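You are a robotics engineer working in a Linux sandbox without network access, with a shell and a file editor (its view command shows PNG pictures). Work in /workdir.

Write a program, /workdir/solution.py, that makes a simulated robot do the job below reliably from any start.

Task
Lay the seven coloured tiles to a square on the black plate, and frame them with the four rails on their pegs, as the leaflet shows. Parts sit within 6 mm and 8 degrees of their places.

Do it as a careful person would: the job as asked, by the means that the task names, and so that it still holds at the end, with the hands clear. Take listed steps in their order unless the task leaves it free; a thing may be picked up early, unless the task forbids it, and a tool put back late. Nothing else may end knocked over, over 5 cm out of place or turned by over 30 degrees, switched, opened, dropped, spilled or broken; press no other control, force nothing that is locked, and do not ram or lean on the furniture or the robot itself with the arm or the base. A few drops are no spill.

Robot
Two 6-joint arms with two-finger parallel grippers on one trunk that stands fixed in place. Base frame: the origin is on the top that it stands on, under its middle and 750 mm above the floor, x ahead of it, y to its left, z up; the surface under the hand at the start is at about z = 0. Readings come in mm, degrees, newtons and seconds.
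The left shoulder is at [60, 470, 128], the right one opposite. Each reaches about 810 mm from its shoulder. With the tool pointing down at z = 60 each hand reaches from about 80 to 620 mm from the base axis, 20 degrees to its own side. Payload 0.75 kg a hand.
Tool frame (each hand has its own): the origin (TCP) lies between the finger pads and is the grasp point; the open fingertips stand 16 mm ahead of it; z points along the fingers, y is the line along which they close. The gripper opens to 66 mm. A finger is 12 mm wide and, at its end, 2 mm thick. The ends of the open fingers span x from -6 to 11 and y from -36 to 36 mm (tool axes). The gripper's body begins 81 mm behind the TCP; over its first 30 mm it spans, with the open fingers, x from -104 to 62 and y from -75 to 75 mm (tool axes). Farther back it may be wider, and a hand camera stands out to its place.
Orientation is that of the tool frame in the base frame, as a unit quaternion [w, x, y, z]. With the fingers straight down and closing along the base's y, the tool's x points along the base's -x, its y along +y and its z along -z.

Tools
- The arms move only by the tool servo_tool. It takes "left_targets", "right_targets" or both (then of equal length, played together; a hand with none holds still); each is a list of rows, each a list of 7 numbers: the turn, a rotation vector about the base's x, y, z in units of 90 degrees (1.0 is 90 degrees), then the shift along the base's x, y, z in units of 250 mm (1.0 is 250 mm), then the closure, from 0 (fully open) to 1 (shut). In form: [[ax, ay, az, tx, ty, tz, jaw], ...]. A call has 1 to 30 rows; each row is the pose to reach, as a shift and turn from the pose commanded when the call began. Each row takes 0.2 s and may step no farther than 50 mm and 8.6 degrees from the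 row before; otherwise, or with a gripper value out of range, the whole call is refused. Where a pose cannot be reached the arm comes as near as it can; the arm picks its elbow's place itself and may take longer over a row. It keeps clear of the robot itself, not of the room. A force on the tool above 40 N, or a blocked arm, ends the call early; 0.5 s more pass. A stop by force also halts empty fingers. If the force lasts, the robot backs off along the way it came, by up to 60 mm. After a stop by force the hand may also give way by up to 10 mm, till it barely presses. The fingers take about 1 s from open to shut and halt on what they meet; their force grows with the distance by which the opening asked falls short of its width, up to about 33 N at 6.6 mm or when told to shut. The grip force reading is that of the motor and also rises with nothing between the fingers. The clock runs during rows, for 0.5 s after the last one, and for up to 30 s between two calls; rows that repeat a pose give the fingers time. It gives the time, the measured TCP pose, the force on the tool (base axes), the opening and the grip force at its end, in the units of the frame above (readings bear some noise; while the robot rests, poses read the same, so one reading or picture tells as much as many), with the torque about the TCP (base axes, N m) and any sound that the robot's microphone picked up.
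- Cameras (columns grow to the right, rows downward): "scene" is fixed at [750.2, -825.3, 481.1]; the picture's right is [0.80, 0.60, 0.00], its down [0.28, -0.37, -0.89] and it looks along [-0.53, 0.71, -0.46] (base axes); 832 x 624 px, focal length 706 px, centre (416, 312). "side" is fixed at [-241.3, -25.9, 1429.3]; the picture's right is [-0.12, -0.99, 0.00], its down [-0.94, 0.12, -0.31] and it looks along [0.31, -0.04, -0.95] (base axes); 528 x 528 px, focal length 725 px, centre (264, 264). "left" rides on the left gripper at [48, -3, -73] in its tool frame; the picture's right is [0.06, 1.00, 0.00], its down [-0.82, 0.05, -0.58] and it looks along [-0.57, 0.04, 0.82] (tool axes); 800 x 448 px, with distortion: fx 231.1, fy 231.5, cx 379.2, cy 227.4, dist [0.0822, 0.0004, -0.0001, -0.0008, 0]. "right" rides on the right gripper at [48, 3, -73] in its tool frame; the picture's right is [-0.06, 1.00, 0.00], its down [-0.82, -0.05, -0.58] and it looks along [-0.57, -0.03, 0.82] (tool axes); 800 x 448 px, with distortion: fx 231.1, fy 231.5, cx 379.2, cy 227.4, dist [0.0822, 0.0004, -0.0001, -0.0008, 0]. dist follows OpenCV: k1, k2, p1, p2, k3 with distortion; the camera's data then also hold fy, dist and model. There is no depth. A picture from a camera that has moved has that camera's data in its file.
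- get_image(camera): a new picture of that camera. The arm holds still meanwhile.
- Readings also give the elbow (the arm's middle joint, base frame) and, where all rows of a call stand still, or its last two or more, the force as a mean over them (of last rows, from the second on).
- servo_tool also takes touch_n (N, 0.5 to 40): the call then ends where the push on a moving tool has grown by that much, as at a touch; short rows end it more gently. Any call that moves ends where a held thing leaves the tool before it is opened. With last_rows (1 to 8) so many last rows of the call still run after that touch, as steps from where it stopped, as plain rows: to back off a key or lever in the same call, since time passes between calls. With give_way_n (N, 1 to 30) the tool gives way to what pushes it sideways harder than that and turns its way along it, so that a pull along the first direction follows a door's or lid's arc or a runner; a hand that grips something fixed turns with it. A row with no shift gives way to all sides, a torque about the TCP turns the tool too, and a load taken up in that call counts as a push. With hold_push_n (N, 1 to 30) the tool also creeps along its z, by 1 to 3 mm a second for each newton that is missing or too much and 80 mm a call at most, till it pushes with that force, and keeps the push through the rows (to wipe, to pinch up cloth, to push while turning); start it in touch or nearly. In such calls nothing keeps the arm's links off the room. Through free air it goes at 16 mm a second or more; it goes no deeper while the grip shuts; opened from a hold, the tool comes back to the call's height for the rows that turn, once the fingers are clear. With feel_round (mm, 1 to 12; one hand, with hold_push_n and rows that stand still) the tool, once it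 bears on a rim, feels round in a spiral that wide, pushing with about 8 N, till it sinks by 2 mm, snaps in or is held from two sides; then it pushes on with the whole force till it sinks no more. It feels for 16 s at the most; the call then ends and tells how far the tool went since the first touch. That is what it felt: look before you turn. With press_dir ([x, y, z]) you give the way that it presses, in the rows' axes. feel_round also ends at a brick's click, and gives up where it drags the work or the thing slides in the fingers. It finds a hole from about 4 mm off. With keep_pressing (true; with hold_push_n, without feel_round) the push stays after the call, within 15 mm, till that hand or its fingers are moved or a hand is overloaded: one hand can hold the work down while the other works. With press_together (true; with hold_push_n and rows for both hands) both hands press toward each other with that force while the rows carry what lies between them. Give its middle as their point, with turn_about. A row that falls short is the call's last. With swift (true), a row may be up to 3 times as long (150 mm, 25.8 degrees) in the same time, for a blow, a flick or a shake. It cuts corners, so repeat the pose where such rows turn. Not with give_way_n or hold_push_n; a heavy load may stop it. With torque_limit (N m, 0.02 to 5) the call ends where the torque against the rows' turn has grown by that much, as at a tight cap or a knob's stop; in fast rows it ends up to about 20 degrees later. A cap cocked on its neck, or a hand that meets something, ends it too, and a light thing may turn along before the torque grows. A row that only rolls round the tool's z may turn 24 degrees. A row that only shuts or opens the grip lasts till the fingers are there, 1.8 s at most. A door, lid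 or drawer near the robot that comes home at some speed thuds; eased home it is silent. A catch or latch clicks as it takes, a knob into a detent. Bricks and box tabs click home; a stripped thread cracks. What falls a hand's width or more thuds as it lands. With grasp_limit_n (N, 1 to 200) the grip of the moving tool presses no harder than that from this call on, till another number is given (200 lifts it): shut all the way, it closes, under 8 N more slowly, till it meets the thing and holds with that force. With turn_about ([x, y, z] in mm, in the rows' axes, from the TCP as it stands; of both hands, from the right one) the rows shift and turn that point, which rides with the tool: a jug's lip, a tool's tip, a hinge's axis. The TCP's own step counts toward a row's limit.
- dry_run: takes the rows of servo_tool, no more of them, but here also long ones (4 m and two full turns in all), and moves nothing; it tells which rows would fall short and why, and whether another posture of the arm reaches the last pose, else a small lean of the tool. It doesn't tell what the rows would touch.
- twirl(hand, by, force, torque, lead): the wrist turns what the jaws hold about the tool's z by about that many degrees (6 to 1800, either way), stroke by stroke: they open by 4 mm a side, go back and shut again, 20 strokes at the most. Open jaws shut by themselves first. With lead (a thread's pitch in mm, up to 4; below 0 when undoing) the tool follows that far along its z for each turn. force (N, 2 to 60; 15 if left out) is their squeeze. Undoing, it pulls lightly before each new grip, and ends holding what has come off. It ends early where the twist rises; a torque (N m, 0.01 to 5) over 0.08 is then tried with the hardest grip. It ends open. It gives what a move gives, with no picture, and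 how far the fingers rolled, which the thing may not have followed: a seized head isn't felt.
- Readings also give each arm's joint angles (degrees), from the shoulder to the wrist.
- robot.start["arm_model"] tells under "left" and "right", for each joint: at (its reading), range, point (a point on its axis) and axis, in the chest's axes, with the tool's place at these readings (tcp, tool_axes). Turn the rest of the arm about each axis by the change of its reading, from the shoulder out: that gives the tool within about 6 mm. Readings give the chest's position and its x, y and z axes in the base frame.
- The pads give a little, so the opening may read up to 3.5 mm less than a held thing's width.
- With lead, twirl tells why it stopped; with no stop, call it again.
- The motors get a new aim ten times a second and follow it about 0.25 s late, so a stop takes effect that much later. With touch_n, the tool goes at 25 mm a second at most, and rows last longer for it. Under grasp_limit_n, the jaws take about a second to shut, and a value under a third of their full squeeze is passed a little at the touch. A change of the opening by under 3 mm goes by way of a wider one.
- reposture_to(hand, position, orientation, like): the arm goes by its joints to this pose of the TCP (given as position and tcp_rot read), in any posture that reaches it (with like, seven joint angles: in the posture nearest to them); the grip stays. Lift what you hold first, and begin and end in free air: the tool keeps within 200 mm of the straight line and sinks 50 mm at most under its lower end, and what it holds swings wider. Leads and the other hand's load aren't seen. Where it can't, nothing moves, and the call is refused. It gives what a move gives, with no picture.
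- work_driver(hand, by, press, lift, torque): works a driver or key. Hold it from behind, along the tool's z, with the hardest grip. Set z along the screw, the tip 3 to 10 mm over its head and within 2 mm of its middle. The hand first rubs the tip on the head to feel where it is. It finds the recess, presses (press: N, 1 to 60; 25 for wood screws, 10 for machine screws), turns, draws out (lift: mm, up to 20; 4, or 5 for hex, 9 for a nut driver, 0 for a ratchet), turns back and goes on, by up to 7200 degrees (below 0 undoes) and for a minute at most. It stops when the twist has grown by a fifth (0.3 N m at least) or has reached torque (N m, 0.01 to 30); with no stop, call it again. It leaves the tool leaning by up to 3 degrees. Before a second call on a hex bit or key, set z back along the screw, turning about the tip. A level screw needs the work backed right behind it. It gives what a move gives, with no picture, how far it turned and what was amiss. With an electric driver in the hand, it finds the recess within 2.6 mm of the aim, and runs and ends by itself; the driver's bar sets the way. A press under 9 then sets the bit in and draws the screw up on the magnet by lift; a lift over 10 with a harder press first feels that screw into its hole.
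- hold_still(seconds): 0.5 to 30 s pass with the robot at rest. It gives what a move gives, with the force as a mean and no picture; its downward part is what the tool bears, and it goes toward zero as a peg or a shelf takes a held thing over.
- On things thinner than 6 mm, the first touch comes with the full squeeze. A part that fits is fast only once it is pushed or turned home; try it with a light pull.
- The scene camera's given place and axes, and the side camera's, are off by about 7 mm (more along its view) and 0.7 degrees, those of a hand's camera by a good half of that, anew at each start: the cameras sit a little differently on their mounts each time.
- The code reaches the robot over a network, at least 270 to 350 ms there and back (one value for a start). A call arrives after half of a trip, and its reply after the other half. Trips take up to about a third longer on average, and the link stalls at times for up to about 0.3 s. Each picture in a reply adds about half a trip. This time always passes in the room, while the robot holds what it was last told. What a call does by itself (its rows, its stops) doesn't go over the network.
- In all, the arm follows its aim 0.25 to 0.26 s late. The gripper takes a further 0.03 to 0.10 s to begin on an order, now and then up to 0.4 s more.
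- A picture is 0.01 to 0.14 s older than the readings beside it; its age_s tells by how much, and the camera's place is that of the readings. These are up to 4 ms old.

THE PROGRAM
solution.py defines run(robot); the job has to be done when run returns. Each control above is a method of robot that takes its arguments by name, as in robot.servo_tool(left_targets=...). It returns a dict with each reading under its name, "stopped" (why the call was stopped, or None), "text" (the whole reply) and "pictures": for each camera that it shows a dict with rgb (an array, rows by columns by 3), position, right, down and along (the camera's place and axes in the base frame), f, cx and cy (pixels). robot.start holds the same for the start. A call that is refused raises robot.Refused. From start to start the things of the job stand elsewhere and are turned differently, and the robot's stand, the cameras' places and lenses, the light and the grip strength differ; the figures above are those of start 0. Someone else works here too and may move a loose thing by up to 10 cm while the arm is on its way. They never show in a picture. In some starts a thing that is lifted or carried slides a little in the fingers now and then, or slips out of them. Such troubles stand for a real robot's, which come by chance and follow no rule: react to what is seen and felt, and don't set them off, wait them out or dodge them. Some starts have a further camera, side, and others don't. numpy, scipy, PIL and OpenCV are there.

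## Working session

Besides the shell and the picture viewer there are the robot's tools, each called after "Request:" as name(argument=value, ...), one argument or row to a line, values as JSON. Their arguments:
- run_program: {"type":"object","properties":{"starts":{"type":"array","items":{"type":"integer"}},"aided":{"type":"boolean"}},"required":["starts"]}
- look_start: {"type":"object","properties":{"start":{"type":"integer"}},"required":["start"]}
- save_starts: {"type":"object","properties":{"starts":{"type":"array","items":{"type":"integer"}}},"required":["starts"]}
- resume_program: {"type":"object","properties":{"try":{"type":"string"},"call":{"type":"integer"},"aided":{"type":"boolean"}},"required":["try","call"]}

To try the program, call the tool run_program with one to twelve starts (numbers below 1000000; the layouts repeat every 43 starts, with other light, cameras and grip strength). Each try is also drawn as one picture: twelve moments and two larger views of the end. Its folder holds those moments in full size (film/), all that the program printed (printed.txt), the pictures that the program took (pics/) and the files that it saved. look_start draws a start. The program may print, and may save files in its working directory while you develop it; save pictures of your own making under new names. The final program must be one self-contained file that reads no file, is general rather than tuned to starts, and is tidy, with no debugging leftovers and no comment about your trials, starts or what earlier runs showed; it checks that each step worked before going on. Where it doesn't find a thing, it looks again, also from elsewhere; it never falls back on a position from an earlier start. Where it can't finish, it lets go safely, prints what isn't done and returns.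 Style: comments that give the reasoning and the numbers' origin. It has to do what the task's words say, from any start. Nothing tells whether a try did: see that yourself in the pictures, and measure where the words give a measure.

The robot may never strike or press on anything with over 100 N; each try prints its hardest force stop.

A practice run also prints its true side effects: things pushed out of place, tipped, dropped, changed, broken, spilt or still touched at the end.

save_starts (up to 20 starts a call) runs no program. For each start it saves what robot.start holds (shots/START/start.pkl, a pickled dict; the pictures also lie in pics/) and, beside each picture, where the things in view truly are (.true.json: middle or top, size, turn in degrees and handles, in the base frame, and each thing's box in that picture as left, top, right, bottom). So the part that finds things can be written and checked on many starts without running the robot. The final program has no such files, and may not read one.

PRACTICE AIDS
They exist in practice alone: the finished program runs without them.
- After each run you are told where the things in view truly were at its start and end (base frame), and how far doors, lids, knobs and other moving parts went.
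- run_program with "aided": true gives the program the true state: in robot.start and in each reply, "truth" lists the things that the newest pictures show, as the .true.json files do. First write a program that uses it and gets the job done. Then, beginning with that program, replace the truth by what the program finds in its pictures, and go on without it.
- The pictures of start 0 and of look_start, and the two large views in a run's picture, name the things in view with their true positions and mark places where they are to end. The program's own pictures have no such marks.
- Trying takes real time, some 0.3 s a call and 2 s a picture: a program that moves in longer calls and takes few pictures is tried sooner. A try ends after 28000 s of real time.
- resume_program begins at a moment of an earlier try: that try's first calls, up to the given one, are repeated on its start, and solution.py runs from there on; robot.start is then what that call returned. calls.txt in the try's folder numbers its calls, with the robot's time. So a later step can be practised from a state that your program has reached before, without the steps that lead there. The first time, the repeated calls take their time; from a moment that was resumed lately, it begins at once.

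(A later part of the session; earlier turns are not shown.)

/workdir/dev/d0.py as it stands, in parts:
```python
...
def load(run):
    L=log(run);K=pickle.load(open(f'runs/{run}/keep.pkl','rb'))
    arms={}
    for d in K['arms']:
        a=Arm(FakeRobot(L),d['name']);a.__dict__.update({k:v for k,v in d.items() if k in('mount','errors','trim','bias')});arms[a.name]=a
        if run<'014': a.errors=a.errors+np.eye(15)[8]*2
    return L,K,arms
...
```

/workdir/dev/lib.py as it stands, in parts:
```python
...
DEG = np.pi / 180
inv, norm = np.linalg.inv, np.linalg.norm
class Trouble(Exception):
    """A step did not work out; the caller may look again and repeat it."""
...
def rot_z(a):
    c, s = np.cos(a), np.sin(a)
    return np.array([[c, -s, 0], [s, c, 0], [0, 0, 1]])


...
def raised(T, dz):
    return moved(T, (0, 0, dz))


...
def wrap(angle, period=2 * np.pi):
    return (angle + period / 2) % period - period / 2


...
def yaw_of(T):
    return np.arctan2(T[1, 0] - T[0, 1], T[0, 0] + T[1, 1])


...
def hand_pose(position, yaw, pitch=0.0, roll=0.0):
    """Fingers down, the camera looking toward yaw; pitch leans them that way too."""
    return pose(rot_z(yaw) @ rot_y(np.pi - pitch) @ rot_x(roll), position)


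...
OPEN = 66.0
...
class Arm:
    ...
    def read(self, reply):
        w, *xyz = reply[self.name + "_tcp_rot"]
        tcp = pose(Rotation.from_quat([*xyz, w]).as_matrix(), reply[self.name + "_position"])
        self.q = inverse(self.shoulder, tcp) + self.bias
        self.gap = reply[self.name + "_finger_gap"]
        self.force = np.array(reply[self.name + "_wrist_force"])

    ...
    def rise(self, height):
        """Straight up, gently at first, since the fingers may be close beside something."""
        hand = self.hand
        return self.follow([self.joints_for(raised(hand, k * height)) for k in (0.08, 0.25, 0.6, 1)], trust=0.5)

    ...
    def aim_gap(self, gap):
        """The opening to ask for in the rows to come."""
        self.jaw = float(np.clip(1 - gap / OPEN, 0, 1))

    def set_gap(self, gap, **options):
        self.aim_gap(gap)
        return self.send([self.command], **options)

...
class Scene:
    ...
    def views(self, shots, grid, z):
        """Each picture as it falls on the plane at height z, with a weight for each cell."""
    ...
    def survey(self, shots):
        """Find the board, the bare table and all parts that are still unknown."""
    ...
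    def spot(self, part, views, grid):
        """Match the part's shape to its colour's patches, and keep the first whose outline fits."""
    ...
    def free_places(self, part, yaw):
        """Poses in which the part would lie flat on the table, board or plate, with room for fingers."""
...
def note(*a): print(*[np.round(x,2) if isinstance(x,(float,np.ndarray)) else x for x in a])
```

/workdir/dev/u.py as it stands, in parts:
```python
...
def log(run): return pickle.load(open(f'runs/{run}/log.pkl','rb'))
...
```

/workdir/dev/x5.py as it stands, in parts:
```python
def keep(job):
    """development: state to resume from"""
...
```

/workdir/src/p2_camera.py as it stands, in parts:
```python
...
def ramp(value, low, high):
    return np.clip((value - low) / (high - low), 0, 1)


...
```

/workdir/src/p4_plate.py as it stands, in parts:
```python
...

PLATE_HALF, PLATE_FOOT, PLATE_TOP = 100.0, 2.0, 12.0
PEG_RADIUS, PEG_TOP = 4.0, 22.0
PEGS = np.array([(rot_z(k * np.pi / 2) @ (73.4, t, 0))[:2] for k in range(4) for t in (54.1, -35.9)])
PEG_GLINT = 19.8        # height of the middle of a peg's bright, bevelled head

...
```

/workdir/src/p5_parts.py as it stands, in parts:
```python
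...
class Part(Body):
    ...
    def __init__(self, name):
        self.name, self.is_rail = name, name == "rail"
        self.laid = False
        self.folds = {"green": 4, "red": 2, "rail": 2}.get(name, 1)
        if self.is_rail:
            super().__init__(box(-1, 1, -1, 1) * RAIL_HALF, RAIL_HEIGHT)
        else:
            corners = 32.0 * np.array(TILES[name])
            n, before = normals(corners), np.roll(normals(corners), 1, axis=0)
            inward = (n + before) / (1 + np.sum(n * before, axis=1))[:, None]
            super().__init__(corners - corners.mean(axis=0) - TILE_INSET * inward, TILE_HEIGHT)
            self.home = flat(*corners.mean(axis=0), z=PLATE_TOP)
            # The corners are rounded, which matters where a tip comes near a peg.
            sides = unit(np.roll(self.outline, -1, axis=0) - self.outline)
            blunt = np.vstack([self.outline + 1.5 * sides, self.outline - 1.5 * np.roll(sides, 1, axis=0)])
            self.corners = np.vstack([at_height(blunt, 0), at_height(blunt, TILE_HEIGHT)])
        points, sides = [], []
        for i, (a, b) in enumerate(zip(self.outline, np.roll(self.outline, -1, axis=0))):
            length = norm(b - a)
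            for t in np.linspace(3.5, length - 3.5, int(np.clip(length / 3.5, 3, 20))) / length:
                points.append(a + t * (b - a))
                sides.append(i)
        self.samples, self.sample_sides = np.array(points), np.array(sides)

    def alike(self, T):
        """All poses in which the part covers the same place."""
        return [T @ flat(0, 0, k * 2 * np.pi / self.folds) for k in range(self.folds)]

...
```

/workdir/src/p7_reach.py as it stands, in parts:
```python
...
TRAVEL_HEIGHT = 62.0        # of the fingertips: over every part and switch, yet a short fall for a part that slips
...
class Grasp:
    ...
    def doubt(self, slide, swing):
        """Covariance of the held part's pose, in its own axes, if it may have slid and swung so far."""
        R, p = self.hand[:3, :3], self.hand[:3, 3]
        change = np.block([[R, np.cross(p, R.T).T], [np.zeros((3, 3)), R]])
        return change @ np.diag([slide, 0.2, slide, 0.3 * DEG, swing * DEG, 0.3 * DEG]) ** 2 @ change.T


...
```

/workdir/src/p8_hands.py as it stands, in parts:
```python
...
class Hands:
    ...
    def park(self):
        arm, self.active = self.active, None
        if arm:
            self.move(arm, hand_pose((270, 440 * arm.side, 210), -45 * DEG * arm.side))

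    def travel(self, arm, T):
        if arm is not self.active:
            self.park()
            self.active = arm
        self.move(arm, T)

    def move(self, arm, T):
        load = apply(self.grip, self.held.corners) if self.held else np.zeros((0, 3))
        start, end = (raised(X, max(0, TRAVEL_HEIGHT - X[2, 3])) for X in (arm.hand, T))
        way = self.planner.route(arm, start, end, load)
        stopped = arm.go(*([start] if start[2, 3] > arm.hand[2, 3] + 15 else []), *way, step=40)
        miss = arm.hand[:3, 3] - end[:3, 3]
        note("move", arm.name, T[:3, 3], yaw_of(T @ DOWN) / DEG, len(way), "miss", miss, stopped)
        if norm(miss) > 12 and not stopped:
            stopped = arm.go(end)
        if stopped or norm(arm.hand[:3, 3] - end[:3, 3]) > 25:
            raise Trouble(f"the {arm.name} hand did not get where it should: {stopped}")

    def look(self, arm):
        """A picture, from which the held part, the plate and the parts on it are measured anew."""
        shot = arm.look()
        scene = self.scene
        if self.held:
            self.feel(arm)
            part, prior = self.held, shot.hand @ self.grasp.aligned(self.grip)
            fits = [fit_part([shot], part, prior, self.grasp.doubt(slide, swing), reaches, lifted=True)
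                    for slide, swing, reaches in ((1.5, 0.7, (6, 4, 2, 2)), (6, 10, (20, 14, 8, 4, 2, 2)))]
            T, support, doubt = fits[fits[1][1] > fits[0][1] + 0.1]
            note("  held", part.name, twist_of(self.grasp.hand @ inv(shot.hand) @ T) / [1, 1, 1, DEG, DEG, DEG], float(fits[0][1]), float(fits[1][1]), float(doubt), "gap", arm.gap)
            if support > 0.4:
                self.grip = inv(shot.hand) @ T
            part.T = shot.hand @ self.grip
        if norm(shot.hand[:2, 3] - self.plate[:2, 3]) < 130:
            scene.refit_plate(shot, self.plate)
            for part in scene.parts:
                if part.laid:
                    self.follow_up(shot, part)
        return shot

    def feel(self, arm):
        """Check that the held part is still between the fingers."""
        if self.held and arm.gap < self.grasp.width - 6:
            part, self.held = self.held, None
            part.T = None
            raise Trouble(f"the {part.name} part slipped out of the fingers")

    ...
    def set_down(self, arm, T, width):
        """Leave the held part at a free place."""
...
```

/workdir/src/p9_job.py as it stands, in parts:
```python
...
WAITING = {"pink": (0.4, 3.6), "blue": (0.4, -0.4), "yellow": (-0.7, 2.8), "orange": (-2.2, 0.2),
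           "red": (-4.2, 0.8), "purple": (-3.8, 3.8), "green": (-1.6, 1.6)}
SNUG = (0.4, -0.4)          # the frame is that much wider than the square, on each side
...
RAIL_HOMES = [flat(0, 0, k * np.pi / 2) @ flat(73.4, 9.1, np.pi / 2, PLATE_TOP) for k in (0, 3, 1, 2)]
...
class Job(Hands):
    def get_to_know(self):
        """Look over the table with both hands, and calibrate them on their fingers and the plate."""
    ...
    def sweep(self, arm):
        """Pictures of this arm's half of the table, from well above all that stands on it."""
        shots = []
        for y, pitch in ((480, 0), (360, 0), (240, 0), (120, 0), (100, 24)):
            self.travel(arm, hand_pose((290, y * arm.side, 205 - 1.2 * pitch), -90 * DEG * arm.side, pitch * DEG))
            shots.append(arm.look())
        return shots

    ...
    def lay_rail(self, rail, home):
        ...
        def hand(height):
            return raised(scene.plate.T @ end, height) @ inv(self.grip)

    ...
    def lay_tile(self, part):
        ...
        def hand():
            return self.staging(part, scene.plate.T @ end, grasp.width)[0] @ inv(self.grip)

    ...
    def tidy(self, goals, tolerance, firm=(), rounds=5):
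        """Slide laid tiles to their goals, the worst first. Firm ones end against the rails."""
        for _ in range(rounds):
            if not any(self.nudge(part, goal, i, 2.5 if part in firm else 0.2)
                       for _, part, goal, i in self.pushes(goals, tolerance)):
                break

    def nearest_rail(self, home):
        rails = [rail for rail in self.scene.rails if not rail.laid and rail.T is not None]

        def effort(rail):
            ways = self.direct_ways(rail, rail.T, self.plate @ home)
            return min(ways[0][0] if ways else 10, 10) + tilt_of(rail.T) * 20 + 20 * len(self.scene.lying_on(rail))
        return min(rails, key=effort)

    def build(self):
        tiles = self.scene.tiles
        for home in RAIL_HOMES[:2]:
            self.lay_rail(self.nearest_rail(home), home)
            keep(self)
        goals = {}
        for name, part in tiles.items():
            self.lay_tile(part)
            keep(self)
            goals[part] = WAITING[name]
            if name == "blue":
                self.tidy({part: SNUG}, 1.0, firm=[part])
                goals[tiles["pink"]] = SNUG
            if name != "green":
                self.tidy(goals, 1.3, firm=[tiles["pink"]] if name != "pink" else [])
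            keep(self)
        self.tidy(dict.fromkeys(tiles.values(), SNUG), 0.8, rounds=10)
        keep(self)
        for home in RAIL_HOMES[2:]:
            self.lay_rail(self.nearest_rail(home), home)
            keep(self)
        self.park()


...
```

View /workdir/start0/pics/000_scene.png

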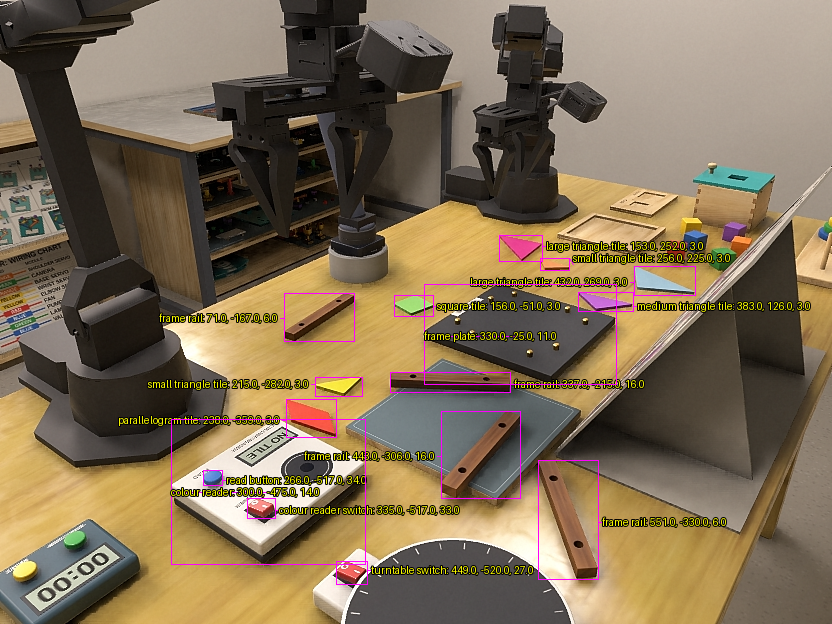

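```bash
cd /workdir && cat runs/015_start36/notes.txt | cut -c1-200 | head -90; ls runs/015_start36 runs/016_start36; cat dev/t1.py; nproc; free -g
```

```text
[1] move left [270. 440. 210.] -45.0 1 miss [-0.85 -2.99 -2.68] None
[2] move right [ 270. -440.  210.] 45.0 1 miss [-1.46  1.13 -2.49] None
[3] move left [290. 480. 205.] -90.0 1 miss [2.7  2.22 1.98] None
[5] move left [290. 360. 205.] -90.0 1 miss [-1.66  0.33  0.13] None
[7] move left [290. 240. 205.] -90.0 1 miss [ 0.5  -0.64  0.76] None
[9] move left [290. 120. 205.] -90.0 1 miss [-0.87  1.61 -1.56] None
[11] move left [290.  100.  176.2] -90.0 1 miss [ 1.51 -0.27 -1.53] None
[13] move left [200. 260. 160.] -90.0 1 miss [-1.74 -0.94  1.45] None
[16] move left [270. 440. 210.] -45.0 2 miss [ 0.69 -1.   -1.26] None
[17] move right [ 290. -480.  205.] 90.0 1 miss [2.62 0.07 1.69] None
[19] move right [ 290. -360.  205.] 90.0 1 miss [ 1.26 -1.07  0.86] None
[21] move right [ 290. -240.  205.] 90.0 1 miss [-1.68  0.71 -0.78] None
[23] move right [ 290. -120.  205.] 90.0 1 miss [ 0.94  0.44 -2.6 ] None
[25] move right [ 290.  -100.   176.2] 90.0 1 miss [ 0.53 -1.67 -0.01] None
[27] move right [ 200. -260.  160.] 90.0 1 miss [-0.28  0.69  2.26] None
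[29] plate [335.  70.] 0.0 0.93
[30] move right [310.61  22.1  184.01] 63.01 1 miss [-0.8   0.71 -3.36] None
[31] right 0 n 147 [-5.24  0.41  0.18 -0.34  1.24 -1.88]
[32] move right [300.95  23.95 150.15] 116.11 1 miss [ 1.14 -1.05  2.06] None
[33] right 55 n 139 [-1.06  0.64  0.23  0.31  0.09  0.06]
[34] move right [293.68  26.89 117.28] 165.31 1 miss [-0.93 -0.79 -0.88] None
[35] right 100 n 104 [ 0.01 -0.45  0.1   0.09  0.08 -0.03]
[36] move right [328.96  55.29  93.94] 88.04 1 miss [ 0.79 -1.18 -7.  ] None
[37] right 25 n 85 [-0.09  0.38  0.55 -0.04 -0.16  0.08]
[38] move right [318.57  14.59 150.15] 9.81 1 miss [-0.39  1.8   8.41] None
[39] right -55 n 136 [-0.17  0.07  0.37  0.01  0.11  0.02]
[40] move right [323.88  12.16 117.28] -39.19 1 miss [ 0.51 -0.54 -1.29] None
[41] right -100 n 135 [ 0.2  -0.14 -0.24  0.04 -0.14  0.17]
[41] calibrated right [0.17 0.14 0.28 0.1  0.35 0.35] [-0.    0.17  0.01 -0.71 -0.93 -1.56 -0.   -0.    0.21  1.05 -0.06  0.28 -0.15 -0.09 -0.01]
[42] move right [ 270. -440.  210.] 45.0 1 miss [-4.15 -1.52  1.28] None
[43] move left [305.32 117.13 184.01] -55.19 1 miss [0.48 1.13 1.66] None
[44] left 0 n 150 [-5.33  0.25  1.54  0.04 -0.83 -1.39]
[45] move left [305.79 131.25 150.15] -2.28 1 miss [-1.13  0.01 -2.67] None
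[46] left 55 n 131 [ 1.13  1.79 -0.01  0.11  0.15  0.07]
[47] move left [310.21 134.94 117.28] 46.71 1 miss [ 0.35  0.94 -0.24] None
[48] left 100 n 132 [ 0.34  0.16 -0.21 -0.03 -0.15  0.03]
[49] move left [326.84  78.2   93.94] -30.56 1 miss [-0.01 -1.91  1.33] None
[50] left 25 n 115 [ 0.85 -0.39  0.3   0.07 -0.09 -0.13]
[51] move left [287.35 119.37 150.15] -108.79 1 miss [0.38 1.76 0.18] None
[52] left -55 n 130 [ 0.74  0.35 -0.35 -0.29 -0.06  0.03]
[53] move left [283.29 115.59 117.28] -157.75 1 miss [-0.99  1.12 -1.35] None
[54] left -100 n 112 [0.19 0.51 0.04 0.09 0.19 0.08]
[54] calibrated left [0.35 0.28 0.21 0.26 0.4  0.34] [ 0.13  0.25 -0.15 -0.03  0.17 -1.87  0.27 -0.12  0.94  1.26  0.43  0.82  0.1   0.14 -0.01]
[54] leaflet [178.5  -21.8    0.01] 1912.63
[54] board 0.65 390.0 -157.5 -90.0
[54]   measure pink [134.32 280.86  -0.22] 173.22 tilt 0.16 0.93 0.31
[54] spot pink 0.9 [134.32 280.86   2.28] 0.16
[54]   measure blue [439.61 345.52  -0.14] 165.78 tilt 0.07 0.82 0.31
[54] spot blue 0.89 [439.6  345.52   2.36] 0.07
[54]   measure yellow [ 166.48 -159.71   -0.53] -63.51 tilt 0.02 0.97 0.35
[54] spot yellow 0.88 [ 166.48 -159.71    1.97] 0.02
[54]   measure orange [231.69 280.06   0.89] 135.4 tilt 0.03 0.86 0.35
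[54] spot orange 0.85 [231.69 280.06   3.39] 0.03
[54]   measure red [200.84 -87.62  -0.88] 91.37 tilt 0.06 0.94 0.23
[54] spot red 0.91 [200.84 -87.61   1.62] 0.06
[54]   measure purple [381.96 233.18  -0.62] 131.72 tilt 0.08 0.83 0.37
[54] spot purple 0.9 [381.96 233.18   1.88] 0.08
[54]   measure green [127.18 124.87  -0.43] 50.82 tilt 0.05 1.0 0.3
[54] spot green 0.95 [127.18 124.87   2.07] 0.05
[54]   measure rail [ 362.66 -124.51    9.94] 89.39 tilt 0.04 0.95 0.26
[54] spot rail 0.9 [ 362.66 -124.51   15.94] 0.04
[54]   measure rail [ 417.06 -159.11    9.29] 90.14 tilt 0.05 0.98 0.29
[54] spot rail 0.79 [ 417.06 -159.11   15.29] 0.05
[54]   measure rail [ 268.48 -206.21    6.57] 12.81 tilt 6.68 0.89 0.47
[54] spot rail 0.75 [ 267.78 -206.25   12.53] 6.68
[54]   measure rail [ 467.16 -158.79    8.35] 90.14 tilt 0.02 0.93 0.28
[54] spot rail 0.64 [ 467.16 -158.79   14.35] 0.02
[54] KEPT
[54] fetch rail right 4.5 4.12
[55] move left [270. 440. 210.] -45.0 1 miss [-0.04 -0.06  2.43] None
[56] move right [ 362.45 -144.51   73.56] -90.61 1 miss [ 1.73  2.07 -0.71] None
[57]   measure rail [ 363.17 -123.89    8.85] 89.4 tilt 0.02 1.0 0.17
[59]   measure rail [ 363.3  -123.69    9.02] 89.43 tilt 0.02 1.0 0.14
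[60]   rehearse [-0.22 -0.    0.13]
[61]   land [ 0.39 -0.01 -0.07] force [0.6 1.2 3.2]
[62]   closed 17.0 18.0
[64]   held rail [-0.42  0.99 -0.15 -0.31  0.25 -0.61] 0.32 3.81 gap 0.0
[64] Traceback (most recent call last):
  File "solution.py", line 1655, in run
    _run(REC)
    ~~~~^^^^^
  File "solution.py", line 1595, in run
    job.build()
    ~~~~~~~~~^^
  File "solution.py", line 1570, in build
    self.lay_rail(self.nearest_rail(home), home)
    ~~~~~~~~~~~~~^^^^^^^^^^^^^^^^^^^^^^^^^^^^^^^
  File "solution.py", line 1432, in lay_rail
    arm, grasp, end = self.fetch(rail, self.plate @ home)
                      ~~~~~~~~~~^^^^^^^^^^^^^^^^^^^^^^^^^
runs/015_start36:
calls.txt
film
film.png
keep.pkl
log.pkl
notes.txt
pics
printed.txt
solution.py

runs/016_start36:
calls.txt
film
film.png
keep.pkl
log.pkl
notes.txt
pics
printed.txt
solution.py
def trial(job):
    sc = job.scene; L, R = job.arms
    def test(arm, part, grasp, tag):
        note('TEST', tag); T0 = part.T
        try:
            job.pick(arm, part, grasp)
            note('RESULT', tag, 'grip', twist_of(grasp.hand @ job.grip) / [1, 1, 1, DEG, DEG, DEG], 'gap', arm.gap)
            h = arm.hand; arm.go(moved(h, (-40, 0, 10)), h, step=40); job.look(arm)
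            note('RESULT after shake', twist_of(grasp.hand @ job.grip) / [1, 1, 1, DEG, DEG, DEG])
            job.set_down(arm, level(T0), grasp.width)
        except Trouble as e:
            note('RESULT', tag, 'failed', e); job.held = None; part.T = T0; arm.set_gap(OPEN)
    rail = min(sc.rails, key=lambda r: norm(r.T[:2, 3] - (361, -125)))
    for height, slide, pitch in ((6.5, 0, 0), (6.5, 20, 0), (6.5, 40, 0), (2, 40, 0), (6.5, 0, 12), (2, 0, 25), (6.5, 0, 25)):
        G = [hand_pose((slide * np.cos(y), 0, height + 5 * np.sin(pitch * DEG)), y + np.pi, pitch * DEG) for y in (0, np.pi)]
        g = max(G, key=lambda g: (rail.T @ g @ DOWN)[1, 0])
        test(R, rail, Grasp(g, 18.0, 0, True), f'rail h{height} s{slide} p{pitch}')
    for name, arm in (('yellow', R), ('red', R), ('blue', L), ('purple', L), ('green', L)):
        part = sc.tiles[name]
        g = [w for w in job.ways_to_take(part, part.T) if w[1] is arm][0][2]
        test(arm, part, g, name)
    part = sc.tiles['blue']
    for k in (0, 2):
        c = part.outline[k]; b = unit(unit(part.outline[(k + 1) % 3] - c) + unit(part.outline[k - 1] - c))
        p = c + b * 25
        G = [hand_pose((*p, 1.0), np.arctan2(b[1], b[0]) + f) for f in (0, np.pi)]
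        g = min(G, key=lambda g: job.planner.cost(L, part.T @ g))
        test(L, part, Grasp(g, 2 * 30 * np.tan(22.5 * DEG), 0, True), 'blue corner')
2
               total        used        free      shared  buff/cache   available
Mem:               3           0           3           0           0           3
Swap:              0           0           0
```

```bash
cd /workdir && ls shots/0 shots/0/pics; python3 - <<'E'
import json
d=json.load(open('shots/0/pics/000_scene.true.json'))
print(json.dumps(d)[:2500])
E
cat runs/016_start36/notes.txt | cut -c1-170 | head -70; cat runs/016_start36/printed.txt
```

```text
shots/0:
pics
start.pkl

shots/0/pics:
000_left.json
000_left.png
000_left.true.json
000_right.json
000_right.png
000_right.true.json
000_scene.json
000_scene.png
000_scene.true.json
000_side.json
000_side.png
000_side.true.json
{"time_s": 0.0, "things": [{"name": "frame rail", "centre": [71.0, -167.0, 6.0], "size": [146.0, 18.0, 12.0], "yaw": 96.0, "tilt": 0, "foot_top_z": [0.0, 12.0], "box": [284, 293, 354, 341]}, {"name": "frame rail", "centre": [337.0, -215.0, 16.0], "size": [146.0, 18.0, 12.0], "yaw": -147.0, "tilt": 0, "foot_top_z": [10.0, 22.0], "box": [390, 372, 510, 392]}, {"name": "frame rail", "centre": [443.0, -306.0, 16.0], "size": [146.0, 18.0, 12.0], "yaw": 94.0, "tilt": 0, "foot_top_z": [10.0, 22.0], "box": [441, 411, 520, 498]}, {"name": "frame rail", "centre": [551.0, -330.0, 6.0], "size": [146.0, 18.0, 12.0], "yaw": 132.0, "tilt": 0, "foot_top_z": [0.0, 12.0], "box": [538, 460, 598, 579]}, {"name": "large triangle tile", "centre": [153.0, 252.0, 3.0], "size": [89.0, 98.0, 5.0], "yaw": 89.0, "tilt": 0, "foot_top_z": [0.0, 5.0], "box": [499, 235, 542, 261]}, {"name": "large triangle tile", "centre": [432.0, 269.0, 3.0], "size": [89.0, 98.0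, 5.0], "yaw": -72.0, "tilt": 0, "foot_top_z": [0.0, 5.0], "box": [634, 266, 695, 295]}, {"name": "small triangle tile", "centre": [215.0, -282.0, 3.0], "size": [49.0, 44.0, 5.0], "yaw": -86.0, "tilt": 0, "foot_top_z": [0.0, 5.0], "box": [315, 377, 362, 396]}, {"name": "small triangle tile", "centre": [256.0, 225.0, 3.0], "size": [44.0, 49.0, 5.0], "yaw": 123.0, "tilt": 0, "foot_top_z": [0.0, 5.0], "box": [540, 258, 569, 270]}, {"name": "parallelogram tile", "centre": [238.0, -359.0, 3.0], "size": [35.0, 97.0, 5.0], "yaw": -87.0, "tilt": 0, "foot_top_z": [0.0, 5.0], "box": [286, 399, 336, 437]}, {"name": "medium triangle tile", "centre": [383.0, 126.0, 3.0], "size": [49.0, 88.0, 5.0], "yaw": -90.0, "tilt": 0, "foot_top_z": [0.0, 5.0], "box": [578, 292, 633, 311]}, {"name": "square tile", "centre": [156.0, -51.0, 3.0], "size": [45.0, 45.0, 5.0], "yaw": 166.0, "tilt": 0, "foot_top_z": [0.0, 5.0], "box": [394, 295, 433, 316]}, {"name": "frame plate", "centre": [330.0, -25.0, 11.0], "size": [200.0, 200.0, 22.0], "yaw": -90.0, "tilt": 0, "foot_top_z": [0.0, 22.0], "box": [424, 284, 616, 384]}, {"name": "colour reader switch", "centre": [335.0, -517.0, 33.0], "handles": [[334.0, -517.0, 36.0]], "moves": "turns", "axis": [0.0, 1.0, 0.0], "pivot": [335.0, -517.0, 31.0], "now": -12.0, "shut_open": [-12.0, 12.0], "box": [247, 498, 275, 518]}, {"name": "turntable switch", "centre": [449.0, -520.0, 27.0], "handles": [[448.0, -520.0, 30.0]], "moves": "turns", "axis": [0.0, 1.0, 0.0], "pivot": [449.0, -520.0, 25.0], "now": -12.0, "shut_open": 
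[0] TEST rail h6.5 s0 p0
[1] move left [270. 440. 210.] -45.0 1 miss [0.39 0.5  2.03] None
[2] move right [ 362.66 -124.51   71.44] 89.39 1 miss [ 2.02  1.43 -0.73] None
[3]   measure rail [ 363.17 -123.89    9.2 ] 89.28 tilt 0.05 1.0 0.19
[5]   measure rail [ 363.31 -123.87    9.08] 89.31 tilt 0.04 0.97 0.15
[6]   rehearse [-0.52 -0.68  0.31]
[7]   land [ 0.22  0.23 -0.78] force [0.1 0.4 2.5]
[8]   closed 16.7 18.0
[10]   held rail [ 0.27 -0.01 -0.69  0.12 -0.12  0.17] 0.96 0.25 gap 17.0
[10] RESULT rail h6.5 s0 p0 grip [ 0.05 -0.01  0.09  0.24 -0.23 -0.02] gap 17.0
[12]   held rail [ 0.02  0.02 -0.1   0.12 -0.07  0.01] 0.96 0.25 gap 16.7
[12] RESULT after shake [ 0.08  0.01 -0.01  0.36 -0.3  -0.  ]
[13] move right [ 362.63 -124.56   61.44] 89.4 1 miss [0.54 0.52 0.58] None
[14]   held rail [ 0.    0.02  0.1   0.1   0.07 -0.  ] 0.94 0.25 gap 16.7
[16]   set down [-1.13 -0.54  0.06]
[18] TEST rail h6.5 s20 p0
[19] move right [ 362.45 -144.51   71.44] 89.39 1 miss [ 1.14 -1.19  0.91] None
[20]   measure rail [ 361.56 -125.38    9.22] 89.03 tilt 0.06 0.99 0.17
[22]   measure rail [ 361.8  -125.14    9.22] 89.03 tilt 0.0 1.0 0.14
[23]   rehearse [ 0.58 -0.43  1.01]
[24]   rehearse [-0.05 -0.74 -0.17]
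[25]   land [-0.15  0.7  -0.81] force [0.4 0.5 3.3]
[26]   closed 16.7 18.0
[28]   held rail [ 0.22 -0.02  0.08  0.12 -0.01 -0.1 ] 0.97 0.22 gap 16.7
[28] RESULT rail h6.5 s20 p0 grip [-0.48 -0.02  0.89  0.09 -0.02 -0.09] gap 16.7
[30]   held rail [ 0.02 -0.01 -0.03  0.08 -0.02 -0.02] 0.97 0.22 gap 16.7
[30] RESULT after shake [-0.45 -0.03  0.86  0.17 -0.04 -0.11]
[31] move right [ 362.45 -144.05   60.59] 89.5 1 miss [-0.55  0.22 -0.24] None
[32]   held rail [-0.04  0.05  0.03  0.1   0.01  0.  ] 0.98 0.22 gap 16.7
[34]   set down [0.38 0.28 0.05]
[36] TEST rail h6.5 s40 p0
[37] move right [ 362.24 -164.51   71.44] 89.39 1 miss [ 1.12 -1.08  0.62] None
[38]   measure rail [ 362.96 -124.76    9.11] 89.25 tilt 0.08 1.0 0.23
[40]   measure rail [ 363.1  -124.42    9.03] 89.23 tilt 0.04 1.0 0.2
[41]   rehearse [ 0.99 -1.2   0.61]
[42]   rehearse [ 0.26 -0.64 -0.86]
[43]   land [-0.14  1.22  1.07] force [1.2 0.6 4. ]
[44]   closed 17.0 18.0
[46]   held rail [ 0.31 -0.2   0.26  0.05 -0.09 -0.34] 0.95 0.33 gap 17.0
[46] RESULT rail h6.5 s40 p0 grip [-0.93 -0.2  -0.9  -0.12  0.04 -0.23] gap 17.0
[48]   held rail [-0.01  0.04  0.01  0.01  0.01 -0.  ] 0.94 0.36 gap 17.0
[48] RESULT after shake [-0.93 -0.16 -0.89 -0.11  0.05 -0.23]
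[49] move right [ 362.26 -163.59   62.29] 89.62 1 miss [ 0.76 -2.26 -2.38] None
[50]   held rail [ 0.02 -0.02 -0.01  0.07 -0.    0.02] 0.97 0.31 gap 17.0
[52]   set down [-1.4   0.44  0.79]
[54] TEST rail h2 s40 p0
[55] move right [ 362.24 -164.51   66.94] 89.39 1 miss [-0.99 -0.89  0.98] None
[56]   measure rail [ 361.27 -124.49    9.09] 89.27 tilt 0.1 0.99 0.23
[58]   measure rail [ 361.31 -124.67    8.76] 89.27 tilt 0.09 1.0 0.2
[59]   rehearse [-0.64 -0.15 -0.55]
[60]   land [-0.11  0.97 -0.18] force [0.6 0.9 2.5]
[61]   closed 17.0 18.0
[63]   held rail [-1.54 -0.07  1.47  0.21  0.13 -0.08] 0.87 0.32 gap 17.0
[63] RESULT rail h2 s40 p0 grip [-2.5  -0.07  1.68  0.15  0.1  -0.24] gap 17.0
[65]   held rail [ 1.51 -0.04 -0.9   0.11 -0.07 -0.01] 0.92 0.48 gap 17.0
[65] RESULT after shake [-1.   -0.11  0.78  0.26  0.03 -0.25]
[66] move right [ 362.3  -163.51   56.14] 89.64 1 miss [-0.6  -0.57  0.38] None
[67]   held rail [-1.45  0.1   0.67  0.22 -0.08  0.01] 0.89 0.31 gap 17.0
[69]   set down [-0.2  -0.17  0.43]
[71] TEST rail h6.5 s0 p12
[72] move right [ 362.66 -124.51   72.48] 89.39 1 miss [3.4  1.22 3.29] None
[73]   measure rail [ 362.47 -123.15    9.18] 89.41 tilt 0.04 1.0 0.21
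[75]   measure rail [ 362.23 -122.75    9.15] 89.42 tilt 0.03 0.98 0.19
[76]   rehearse [ 0.12  1.13 -0.47]
[77]   rehearse [-0.8  -0.31  0.43]
[78]   land [ 0.49 -0.28 -0.58] force [0.8 0.6 2.7]
[79]   closed 16.7 18.0
[81]   held rail [ 0.52 -0.03 -0.28  0.03 -0.32 -0.01] 0.98 0.3 gap 16.7
[81] RESULT rail h6.5 s0 p12 grip [ 0.81 -0.03  0.3   0.02 -0.43 -0.  ] gap 16.7
[83]   held rail [ 0.06  0.   -0.12 -0.03 -0.08  0.02] 0.98 0.3 gap 16.7
```

```bash
cd /workdir && grep -n -A22 "TEST red" runs/016_start36/notes.txt | cut -c1-220; python3 - <<'E'
import sys; sys.path.insert(0,'dev')
from u import *
L=log('016_start36')
for i,e in enumerate(L):
    if e[0]=='servo_tool' and e[2]['stopped']:
        print(i,e[2]['text'][:900]); 
        for k in (i-1,i,i+1,i+2): print(k,L[k][0],L[k][2].get('right_position'),L[k][2].get('clock'))
L=log('015_start36'); print(L[63][2]['text']); print(L[62][2]['text'])
E
```

```text
119:[142] TEST red
120-[143] move right [200.84 -87.62  55.12] -178.63 1 miss [ 1.69 -0.5  -0.23] None
121-[144]   measure red [200.78 -87.6   -1.24] 91.41 tilt 0.04 0.98 0.27
122-[146]   measure red [200.85 -87.69  -1.5 ] 91.4 tilt 0.05 1.0 0.2
123-[147]   rehearse [ 0.08 -0.01  0.52]
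124-[148]   land [ 0.3  -0.2   0.24] force [0.3 0.8 8.3]
125-[149]   closed 30.2 31.6
126-[151]   held red [ 0.08 -0.36 -0.05  1.04 -0.02 -0.53] 0.64 0.29 gap 30.2
127-[151] RESULT red grip [ 0.08 -0.07 -0.29  0.91 -0.06 -0.21] gap 30.2
128-[153]   held red [-2.86 10.39  0.64 -2.   -1.39 12.46] 0.71 1.5 gap 0.0
129-[153] RESULT after shake [-2.74 10.31  0.51 -1.1  -1.55 12.23]
130-[154] move right [211.5  -86.86  44.37] 169.14 1 miss [-1.15 -2.12  0.83] None
131-[155]   held red [-4.    5.28  0.34 -1.1  -1.3  12.18] 0.82 1.71 gap 0.0
132-[157]   set down [1.89 2.34 0.74]
133-[159] TEST blue
134-[160] move right [ 270. -440.  210.] 45.0 1 miss [-1.2   0.97  0.98] None
135-[161] move left [436.99 335.22  55.86] -14.22 1 miss [ 0.4  -2.24  0.61] None
136-[162]   measure blue [440.27 347.36  -1.18] 166.03 tilt 0.04 1.0 0.19
137-[164]   measure blue [440.51 347.55  -1.15] 166.08 tilt 0.07 1.0 0.16
138-[165]   rehearse [ 0.13 -0.54 -0.25]
139-[166]   land [0.29 1.21 0.81] force [ 0.6 -0.6  2.6]
140-[167]   closed 61.8 63.52
141-[169]   held blue [ 0.34  0.3   0.71  0.01 -0.01  0.11] 1.0 0.25 gap 61.8
152 clock: 340.4
left_position: [271.8, 437.0, 232.0]
left_tcp_rot: [0.011, 0.394, 0.919, 0.004]
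left_wrist_force: [-0.7, 0.2, -0.4]
left_moment: [0.02, -0.02, -0.02]
left_finger_gap: 65.9
left_grip_force: 0.0
left_joint angles: [8.9, -28.4, 0.0, 116.2, -0.1, 90.9, -37.6]
left_elbow: [-29.0, 483.9, 419.9]
right_position: [195.2, -90.6, 63.7]
right_tcp_rot: [0.003, 1.0, -0.01, -0.009]
right_wrist_force: [2.8, 5.1, -0.6]
right_moment: [-0.01, 0.05, 0.01]
right_finger_gap: 0.0
right_grip_force: 17.9
right_joint angles: [70.0, 15.7, 0.0, 101.6, 0.9, 63.5, -109.2]
right_elbow: [106.9, -339.9, 401.0]
right joints allow a turn about the tool's z of: [280.0, -60.0]
chest position: [-0.1, 0.1, 128.2]
chest axes: [[1.0, 0.0, 0.0], [0.0, 1.0, 0.0], [0.0, 0.0, 1.0]]
stopped in row 4 (right hand): the held thing left the tool; the commanded pose is now the measured one
151 get_image None None
152 servo_tool [195.2, -90.6, 63.7] 340.4
153 get_image None None
154 servo_tool [206.4, -91.2, 80.2] 342.4
clock: 117.5
left_position: [271.9, 436.5, 231.0]
left_tcp_rot: [0.009, 0.396, 0.918, 0.003]
left_wrist_force: [-0.1, -0.3, -1.0]
left_moment: [-0.01, -0.07, 0.03]
left_finger_gap: 65.9
left_grip_force: 0.1
left_joint angles: [9.0, -28.1, 0.0, 116.2, -0.1, 90.9, -37.7]
left_elbow: [-27.9, 484.1, 421.1]
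right_position: [364.5, -155.6, 77.7]
right_tcp_rot: [-0.161, 0.708, 0.672, 0.147]
right_wrist_force: [1.4, 1.5, -4.6]
right_moment: [0.1, -0.07, -0.09]
right_finger_gap: 0.0
right_grip_force: 12.8
right_joint angles: [36.8, 12.4, 0.0, 107.6, 27.7, 48.1, 113.2]
right_elbow: [157.9, -396.0, 407.9]
right joints allow a turn about the tool's z of: [60.0, -280.0]
chest position: [-0.1, 0.1, 128.2]
chest axes: [[1.0, 0.0, 0.0], [0.0, 1.0, 0.0], [0.0, 0.0, 1.0]]
clock: 115.9
left_position: [271.9, 436.5, 230.9]
left_tcp_rot: [0.009, 0.396, 0.918, 0.003]
left_wrist_force: [0.2, -0.6, -0.9]
left_mean force: [1.05, -0.25, -0.91]
left_moment: [0.03, -0.12, 0.02]
left_finger_gap: 65.9
left_grip_force: 0.1
left_joint angles: [9.0, -28.1, 0.0, 116.2, -0.1, 90.9, -37.7]
left_elbow: [-27.9, 484.1, 421.1]
right_position: [361.6, -156.0, 30.9]
right_tcp_rot: [-0.163, 0.709, 0.67, 0.147]
right_wrist_force: [-1.1, -0.9, 3.6]
right_mean force: [-1.56, -1.16, 3.25]
right_moment: [-0.04, -0.05, -0.01]
right_finger_gap: 17.0
right_grip_force: 32.3
right_joint angles: [36.9, 17.0, 0.0, 111.4, 32.3, 40.9, 107.4]
right_elbow: [176.1, -382.9, 396.9]
right joints allow a turn about the tool's z of: [60.0, -280.0]
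chest position: [-0.1, 0.1, 128.2]
chest axes: [[1.0, 0.0, 0.0], [0.0, 1.0, 0.0], [0.0, 0.0, 1.0]]
```

```bash
cd /workdir && python3 - <<'E'
import re
def sub(f,a,b):
    s=open(f).read(); assert a in s,(f,a); open(f,'w').write(s.replace(a,b,1))
sub('src/p4_plate.py','PLATE_HALF, PLATE_FOOT, PLATE_TOP = 100.0, 2.0, 12.0\nPEG_RADIUS, PEG_TOP = 4.0, 22.0','PLATE_HALF, PLATE_FOOT, PLATE_TOP = 100.0, 3.0, 13.0\nPEG_RADIUS, PEG_TOP = 4.0, 23.0')
sub('src/p4_plate.py','PEG_GLINT = 19.8 ','PEG_GLINT = 20.8 ')
sub('src/p5_parts.py','''        self.laid = False
''','''        self.laid = False       # whether it has been brought to its place on the plate
        self.last = None        # where it was when it went missing
''')
sub('src/p5_parts.py','''    def alike(self, T):''','''    def lose(self, near=None):
        self.last = self.middle if near is None else near
        self.T, self.laid = None, False

    def alike(self, T):''')
sub('src/p7_reach.py','np.diag([slide, 0.2, slide, 0.3 * DEG, swing * DEG, 0.3 * DEG])','np.diag([slide, 0.5, slide, 0.5 * DEG, swing * DEG, 0.6 * DEG])')
sub('src/p8_hands.py','''            part.T = None
            raise Trouble(f"the {part.name} part slipped''','''            part.lose(arm.hand[:3, 3] * (1, 1, 0))
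            raise Trouble(f"the {part.name} part slipped''')
sub('src/p8_hands.py','''            part.T = None
            raise Trouble(f"the {part.name} part is no longer''','''            part.lose()
            raise Trouble(f"the {part.name} part is no longer''')
sub('src/p8_hands.py','''        note("move", arm.name''','''        self.feel(arm)
        note("move", arm.name''')
sub('src/p8_hands.py','''    def feel(self, arm):''','''    def overlook(self, point, height):
        """Pictures of a place from one side after another, the handiest first."""
        ways = []
        for arm in self.arms:
            for yaw in np.arange(0, 360, 30) * DEG:
                for back in (0, 50, 100, 150):
                    T = hand_pose(point * (1, 1, 0) + rot_z(yaw) @ (-back, 0, height), yaw)
                    ways.append((self.planner.cost(arm, raised(T, -20)) + back / 40 + 2 * (arm is not self.active)
                                 + 3 * ramp(norm(T[:2, 3] - arm.shoulder[:2]), 300, 250)
                                 + 3 * ramp(norm(T[:2, 3]), 200, 150), arm, yaw, T))
        taken = []
        for cost, arm, yaw, T in sorted(ways, key=lambda way: way[0]):
            if cost < 9 and all(abs(wrap(yaw - other)) > 80 * DEG for other in taken):
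                taken.append(yaw)
                arm.aim_gap(OPEN)
                self.travel(arm, T)
                yield self.look(arm)

    def feel(self, arm):''')
s=open('src/p9_job.py').read()
i=s.index('    def build(self):')
s=s[:i]+'''    def search(self, part):
        """Look for a missing part round its last place, then over the whole table."""
        scene, shots = self.scene, []
        for shot in self.overlook(part.last, 120) if part.last is not None else ():
            shots.append(shot)
            if scene.spot(part, scene.views(shots, scene.grid, 16 if part.is_rail else 6), scene.grid):
                return
        part.last = None
        scene.survey([shot for arm in self.arms for shot in self.sweep(arm)])
        if part.T is None:
            raise Trouble(f"the {part.name} part is nowhere to be seen")

    def recover(self):
        """Get the hand up and empty after a step that went wrong."""
        arm = self.active
        if arm.hand[2, 3] < TRAVEL_HEIGHT - 10:
            arm.rise(TRAVEL_HEIGHT - arm.hand[2, 3])
        if self.held:
            self.look(arm)
            self.put_away(arm)
        arm.set_gap(OPEN)

    def put_away(self, arm):
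        part = self.held
        places = [T for yaw in yaw_of(part.T) + np.arange(0, 360, 45) * DEG for T in self.scene.free_places(part, yaw)]
        places.sort(key=lambda T: norm(T[:2, 3] - arm.shoulder[:2] * (1, 0.3) - (200, 0)) + 200 * (T[2, 3] == PLATE_TOP))
        T = min(places[:100], key=lambda T: self.planner.cost(arm, T @ inv(self.grip)))
        self.set_down(arm, T, self.grasp.width)

    def mount_rail(self, home):
        if not any(rail.laid and rail.home is home for rail in self.scene.rails):
            if not any(not rail.laid and rail.T is not None for rail in self.scene.rails):
                self.search(next(rail for rail in self.scene.rails if rail.T is None))
            self.lay_rail(self.nearest_rail(home), home)
            keep(self)

    def build(self):
        tiles = self.scene.tiles
        for part in self.scene.parts:
            if part.T is None and part.last is not None:
                self.search(part)
        for home in RAIL_HOMES[:2]:
            self.mount_rail(home)
        goals = {}
        for name, part in tiles.items():
            goals[part] = WAITING[name]
            if name == "blue":
                goals[tiles["pink"]] = SNUG
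            if part.laid:
                continue
            if part.T is None:
                self.search(part)
            self.lay_tile(part)
            keep(self)
            if name == "blue":
                self.tidy({part: SNUG}, 1.0, firm=[part])
            if name != "green":
                self.tidy(goals, 1.3, firm=[tiles["pink"]] if name != "pink" else [])
            keep(self)
        self.tidy(dict.fromkeys(tiles.values(), SNUG), 0.8, rounds=10)
        keep(self)
        for home in RAIL_HOMES[2:]:
            self.mount_rail(home)
        self.park()

    def work(self):
        for _ in range(8):
            try:
                return self.build()
            except Trouble as trouble:
                print(trouble)
                note("TROUBLE", trouble)
                self.recover()


def run(robot):
    job = Job(robot)
    job.get_to_know()
    keep(job)
    job.work()
'''
open('src/p9_job.py','w').write(s)
E
./build.sh dev/x5.py
```

```text
(no output)
```

Request:
run_program(
  starts=[11,17,36],
)

```text
start 11: the program ran to its end; ended at 116 s after 64 calls; force stops 0; side effects: tg rail2 is still touched; picture: runs/017_start11/film.png
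truly, at the start (base frame, mm): frame rail middle [315.0, -160.0, 16.0], turned -90.0 degrees; frame rail middle [352.0, -180.0, 16.0], turned 92.0 degrees; frame rail middle [415.0, -160.0, 16.0], turned -90.0 degrees; frame rail middle [506.0, -212.0, 14.0], turned -151.0 degrees; large triangle tile middle [114.0, 155.0, 3.0], turned -63.0 degrees; large triangle tile middle [298.0, 349.0, 3.0], turned 5.0 degrees; small triangle tile middle [200.0, -94.0, 3.0], turned -46.0 degrees; small triangle tile middle [407.0, 340.0, 3.0], turned 4.0 degrees; parallelogram tile middle [78.0, -162.0, 3.0], turned 68.0 degrees; medium triangle tile middle [365.0, 232.0, 3.0], turned -97.0 degrees; square tile middle [266.0, 238.0, 3.0], turned -71.0 degrees; frame plate middle [330.0, 75.0, 11.0], turned -90.0 degrees; rail board middle [390.0, -160.0, 5.0], turned -90.0 degrees; tangram leaflet middle [606.0, 61.0, 133.0], turned -90.0 degrees; colour reader middle [300.0, -375.0, 14.0], turned -90.0 degrees; read button middle [266.0, -417.0, 34.0], slid to -0.0 (shut 0.0, open 3.0)
truly, at the end (base frame, mm): frame rail middle [315.0, -160.0, 16.0], turned -90.0 degrees; frame rail middle [352.0, -180.0, 16.0], turned 92.0 degrees; frame rail middle [417.0, -159.0, 64.0], turned -90.0 degrees; frame rail middle [506.0, -212.0, 14.0], turned -151.0 degrees; large triangle tile middle [114.0, 155.0, 3.0], turned -63.0 degrees; large triangle tile middle [298.0, 349.0, 3.0], turned 5.0 degrees; small triangle tile middle [200.0, -94.0, 3.0], turned -46.0 degrees; small triangle tile middle [407.0, 340.0, 3.0], turned 4.0 degrees; parallelogram tile middle [78.0, -162.0, 3.0], turned 68.0 degrees; medium triangle tile middle [365.0, 232.0, 3.0], turned -97.0 degrees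; square tile middle [266.0, 238.0, 3.0], turned -71.0 degrees; rail board middle [390.0, -160.0, 5.0], turned -90.0 degrees; colour reader middle [300.0, -375.0, 14.0], turned -90.0 degrees; turntable switch middle [449.0, -420.0, 27.0], turned to -12.0 degrees (shut -12.0, open 12.0); tangram tray middle [275.0, 525.0, 5.0], turned -90.0 degrees; colour reader switch middle [335.0, -417.0, 33.0], turned to -12.0 degrees (shut -12.0, open 12.0)
truly, parts that move: read button slides from 0 (shut) to 3 (open) mm: -0 at the start, -0 to -0 on the way, -0 at the end; colour reader switch turns from -12 (shut) to 12 (open) degrees: -12 at the start, -12 to -12 on the way, -12 at the end; timer start button slides from 0 (shut) to 3 (open) mm: -0 at the start, -0 to -0 on the way, -0 at the end; timer reset button slides from 0 (shut) to 3 (open) mm: -0 at the start, -0 to -0 on the way, -0 at the end; turntable switch turns from -12 (shut) to 12 (open) degrees: -12 at the start, -12 to -12 on the way, -12 at the end
CRASH "solution.py", line 1288, in pick
    self.look(arm)
    ~~~~~~~~~^^^^^
  File "solution.py", line 1196, in look
    T, support, doubt = fits[fits[1][1] > fits[0][1] + 0.1]
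                        ~~~~^^^^^^^^^^^^^^^^^^^^^^^^^^^^^^^
TypeError: list indices must be integers or slices, not numpy.bool

start 17: the program ran to its end; ended at 110 s after 64 calls; force stops 0; side effects: tg rail3 is still touched; picture: runs/017_start17/film.png
truly, at the start (base frame, mm): frame rail middle [292.0, -230.0, 16.0], turned -112.0 degrees; frame rail middle [79.0, -106.0, 6.0], turned 34.0 degrees; frame rail middle [386.0, -295.0, 16.0], turned 99.0 degrees; frame rail middle [465.0, -260.0, 16.0], turned -90.0 degrees; large triangle tile middle [128.0, 32.0, 3.0], turned -153.0 degrees; large triangle tile middle [435.0, 275.0, 3.0], turned -105.0 degrees; small triangle tile middle [204.0, -251.0, 3.0], turned 133.0 degrees; small triangle tile middle [224.0, 214.0, 3.0], turned 155.0 degrees; parallelogram tile middle [225.0, -342.0, 3.0], turned 102.0 degrees; medium triangle tile middle [382.0, 148.0, 3.0], turned -78.0 degrees; square tile middle [236.0, 123.0, 3.0], turned -126.0 degrees; wooden cube middle [425.0, 445.0, 15.0], turned -110.0 degrees; wooden cube middle [395.0, 515.0, 15.0], turned -55.0 degrees; wooden cube middle [470.0, 535.0, 15.0], turned -102.0 degrees; wooden cube middle [415.0, 375.0, 15.0], turned -78.0 degrees; wooden cube middle [500.0, 465.0, 15.0], turned -85.0 degrees
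truly, at the end (base frame, mm): frame rail middle [292.0, -230.0, 16.0], turned -112.0 degrees; frame rail middle [79.0, -106.0, 6.0], turned 34.0 degrees; frame rail middle [386.0, -295.0, 16.0], turned 99.0 degrees; frame rail middle [465.0, -259.0, 64.0], turned -90.0 degrees; large triangle tile middle [128.0, 32.0, 3.0], turned -153.0 degrees; large triangle tile middle [435.0, 275.0, 3.0], turned -105.0 degrees; small triangle tile middle [204.0, -251.0, 3.0], turned 133.0 degrees; small triangle tile middle [224.0, 214.0, 3.0], turned 155.0 degrees; parallelogram tile middle [225.0, -342.0, 3.0], turned 102.0 degrees; medium triangle tile middle [382.0, 148.0, 3.0], turned -78.0 degrees; square tile middle [236.0, 123.0, 3.0], turned -126.0 degrees; rail board middle [390.0, -260.0, 5.0], turned -90.0 degrees; tangram tray middle [275.0, 425.0, 5.0], turned -90.0 degrees; turntable switch middle [449.0, -520.0, 27.0], turned to -12.0 degrees (shut -12.0, open 12.0); wooden cube middle [395.0, 515.0, 15.0], turned -55.0 degrees; wooden cube middle [425.0, 445.0, 15.0], turned -110.0 degrees
truly, parts that move: posting box lid turns from 0 (shut) to 105 (open) degrees: -0 at the start, -0 to -0 on the way, -0 at the end; read button slides from 0 (shut) to 3 (open) mm: -0 at the start, -0 to -0 on the way, -0 at the end; colour reader switch turns from -12 (shut) to 12 (open) degrees: -12 at the start, -12 to -12 on the way, -12 at the end; turntable switch turns from -12 (shut) to 12 (open) degrees: -12 at the start, -12 to -12 on the way, -12 at the end
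CRASH "solution.py", line 1288, in pick
    self.look(arm)
    ~~~~~~~~~^^^^^
  File "solution.py", line 1196, in look
    T, support, doubt = fits[fits[1][1] > fits[0][1] + 0.1]
                        ~~~~^^^^^^^^^^^^^^^^^^^^^^^^^^^^^^^
TypeError: list indices must be integers or slices, not numpy.bool

start 36: the program ran to its end; ended at 116 s after 64 calls; force stops 0; side effects: tg rail1 is still touched; picture: runs/017_start36/film.png
truly, at the start (base frame, mm): frame rail middle [266.0, -207.0, 14.0], turned 13.0 degrees; frame rail middle [361.0, -125.0, 16.0], turned 89.0 degrees; frame rail middle [415.0, -160.0, 16.0], turned -90.0 degrees; frame rail middle [465.0, -160.0, 16.0], turned -90.0 degrees; large triangle tile middle [118.0, 287.0, 3.0], turned 32.0 degrees; large triangle tile middle [447.0, 363.0, 3.0], turned -65.0 degrees; small triangle tile middle [173.0, -157.0, 3.0], turned 155.0 degrees; small triangle tile middle [236.0, 274.0, 3.0], turned -6.0 degrees; parallelogram tile middle [199.0, -88.0, 3.0], turned -95.0 degrees; medium triangle tile middle [379.0, 229.0, 3.0], turned -99.0 degrees; square tile middle [126.0, 125.0, 3.0], turned -174.0 degrees; frame plate middle [330.0, 75.0, 11.0], turned -90.0 degrees; rail board middle [390.0, -160.0, 5.0], turned -90.0 degrees; colour reader middle [300.0, -375.0, 14.0], turned -90.0 degrees; colour reader switch middle [335.0, -417.0, 33.0], turned to -12.0 degrees (shut -12.0, open 12.0); read button middle [266.0, -417.0, 34.0], slid to -0.0 (shut 0.0, open 3.0)
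truly, at the end (base frame, mm): frame rail middle [266.0, -207.0, 14.0], turned 13.0 degrees; frame rail middle [364.0, -125.0, 62.0], turned 89.0 degrees; frame rail middle [415.0, -160.0, 16.0], turned -90.0 degrees; frame rail middle [465.0, -160.0, 16.0], turned -90.0 degrees; large triangle tile middle [118.0, 287.0, 3.0], turned 32.0 degrees; large triangle tile middle [447.0, 363.0, 3.0], turned -65.0 degrees; small triangle tile middle [173.0, -157.0, 3.0], turned 155.0 degrees; small triangle tile middle [236.0, 274.0, 3.0], turned -6.0 degrees; parallelogram tile middle [199.0, -88.0, 3.0], turned -95.0 degrees; medium triangle tile middle [379.0, 229.0, 3.0], turned -99.0 degrees; square tile middle [126.0, 125.0, 3.0], turned -174.0 degrees; rail board middle [390.0, -160.0, 5.0], turned -90.0 degrees; colour reader middle [300.0, -375.0, 14.0], turned -90.0 degrees; tangram tray middle [275.0, 525.0, 5.0], turned -90.0 degrees; frame plate middle [330.0, 75.0, 11.0], turned -90.0 degrees; wooden cube middle [415.0, 475.0, 15.0], turned -78.0 degrees
truly, parts that move: colour reader switch turns from -12 (shut) to 12 (open) degrees: -12 at the start, -12 to -12 on the way, -12 at the end; read button slides from 0 (shut) to 3 (open) mm: -0 at the start, -0 to -0 on the way, -0 at the end; turntable switch turns from -12 (shut) to 12 (open) degrees: -12 at the start, -12 to -12 on the way, -12 at the end; timer start button slides from 0 (shut) to 3 (open) mm: -0 at the start, -0 to -0 on the way, -0 at the end
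CRASH "solution.py", line 1288, in pick
    self.look(arm)
    ~~~~~~~~~^^^^^
  File "solution.py", line 1196, in look
    T, support, doubt = fits[fits[1][1] > fits[0][1] + 0.1]
                        ~~~~^^^^^^^^^^^^^^^^^^^^^^^^^^^^^^^
TypeError: list indices must be integers or slices, not numpy.bool
```

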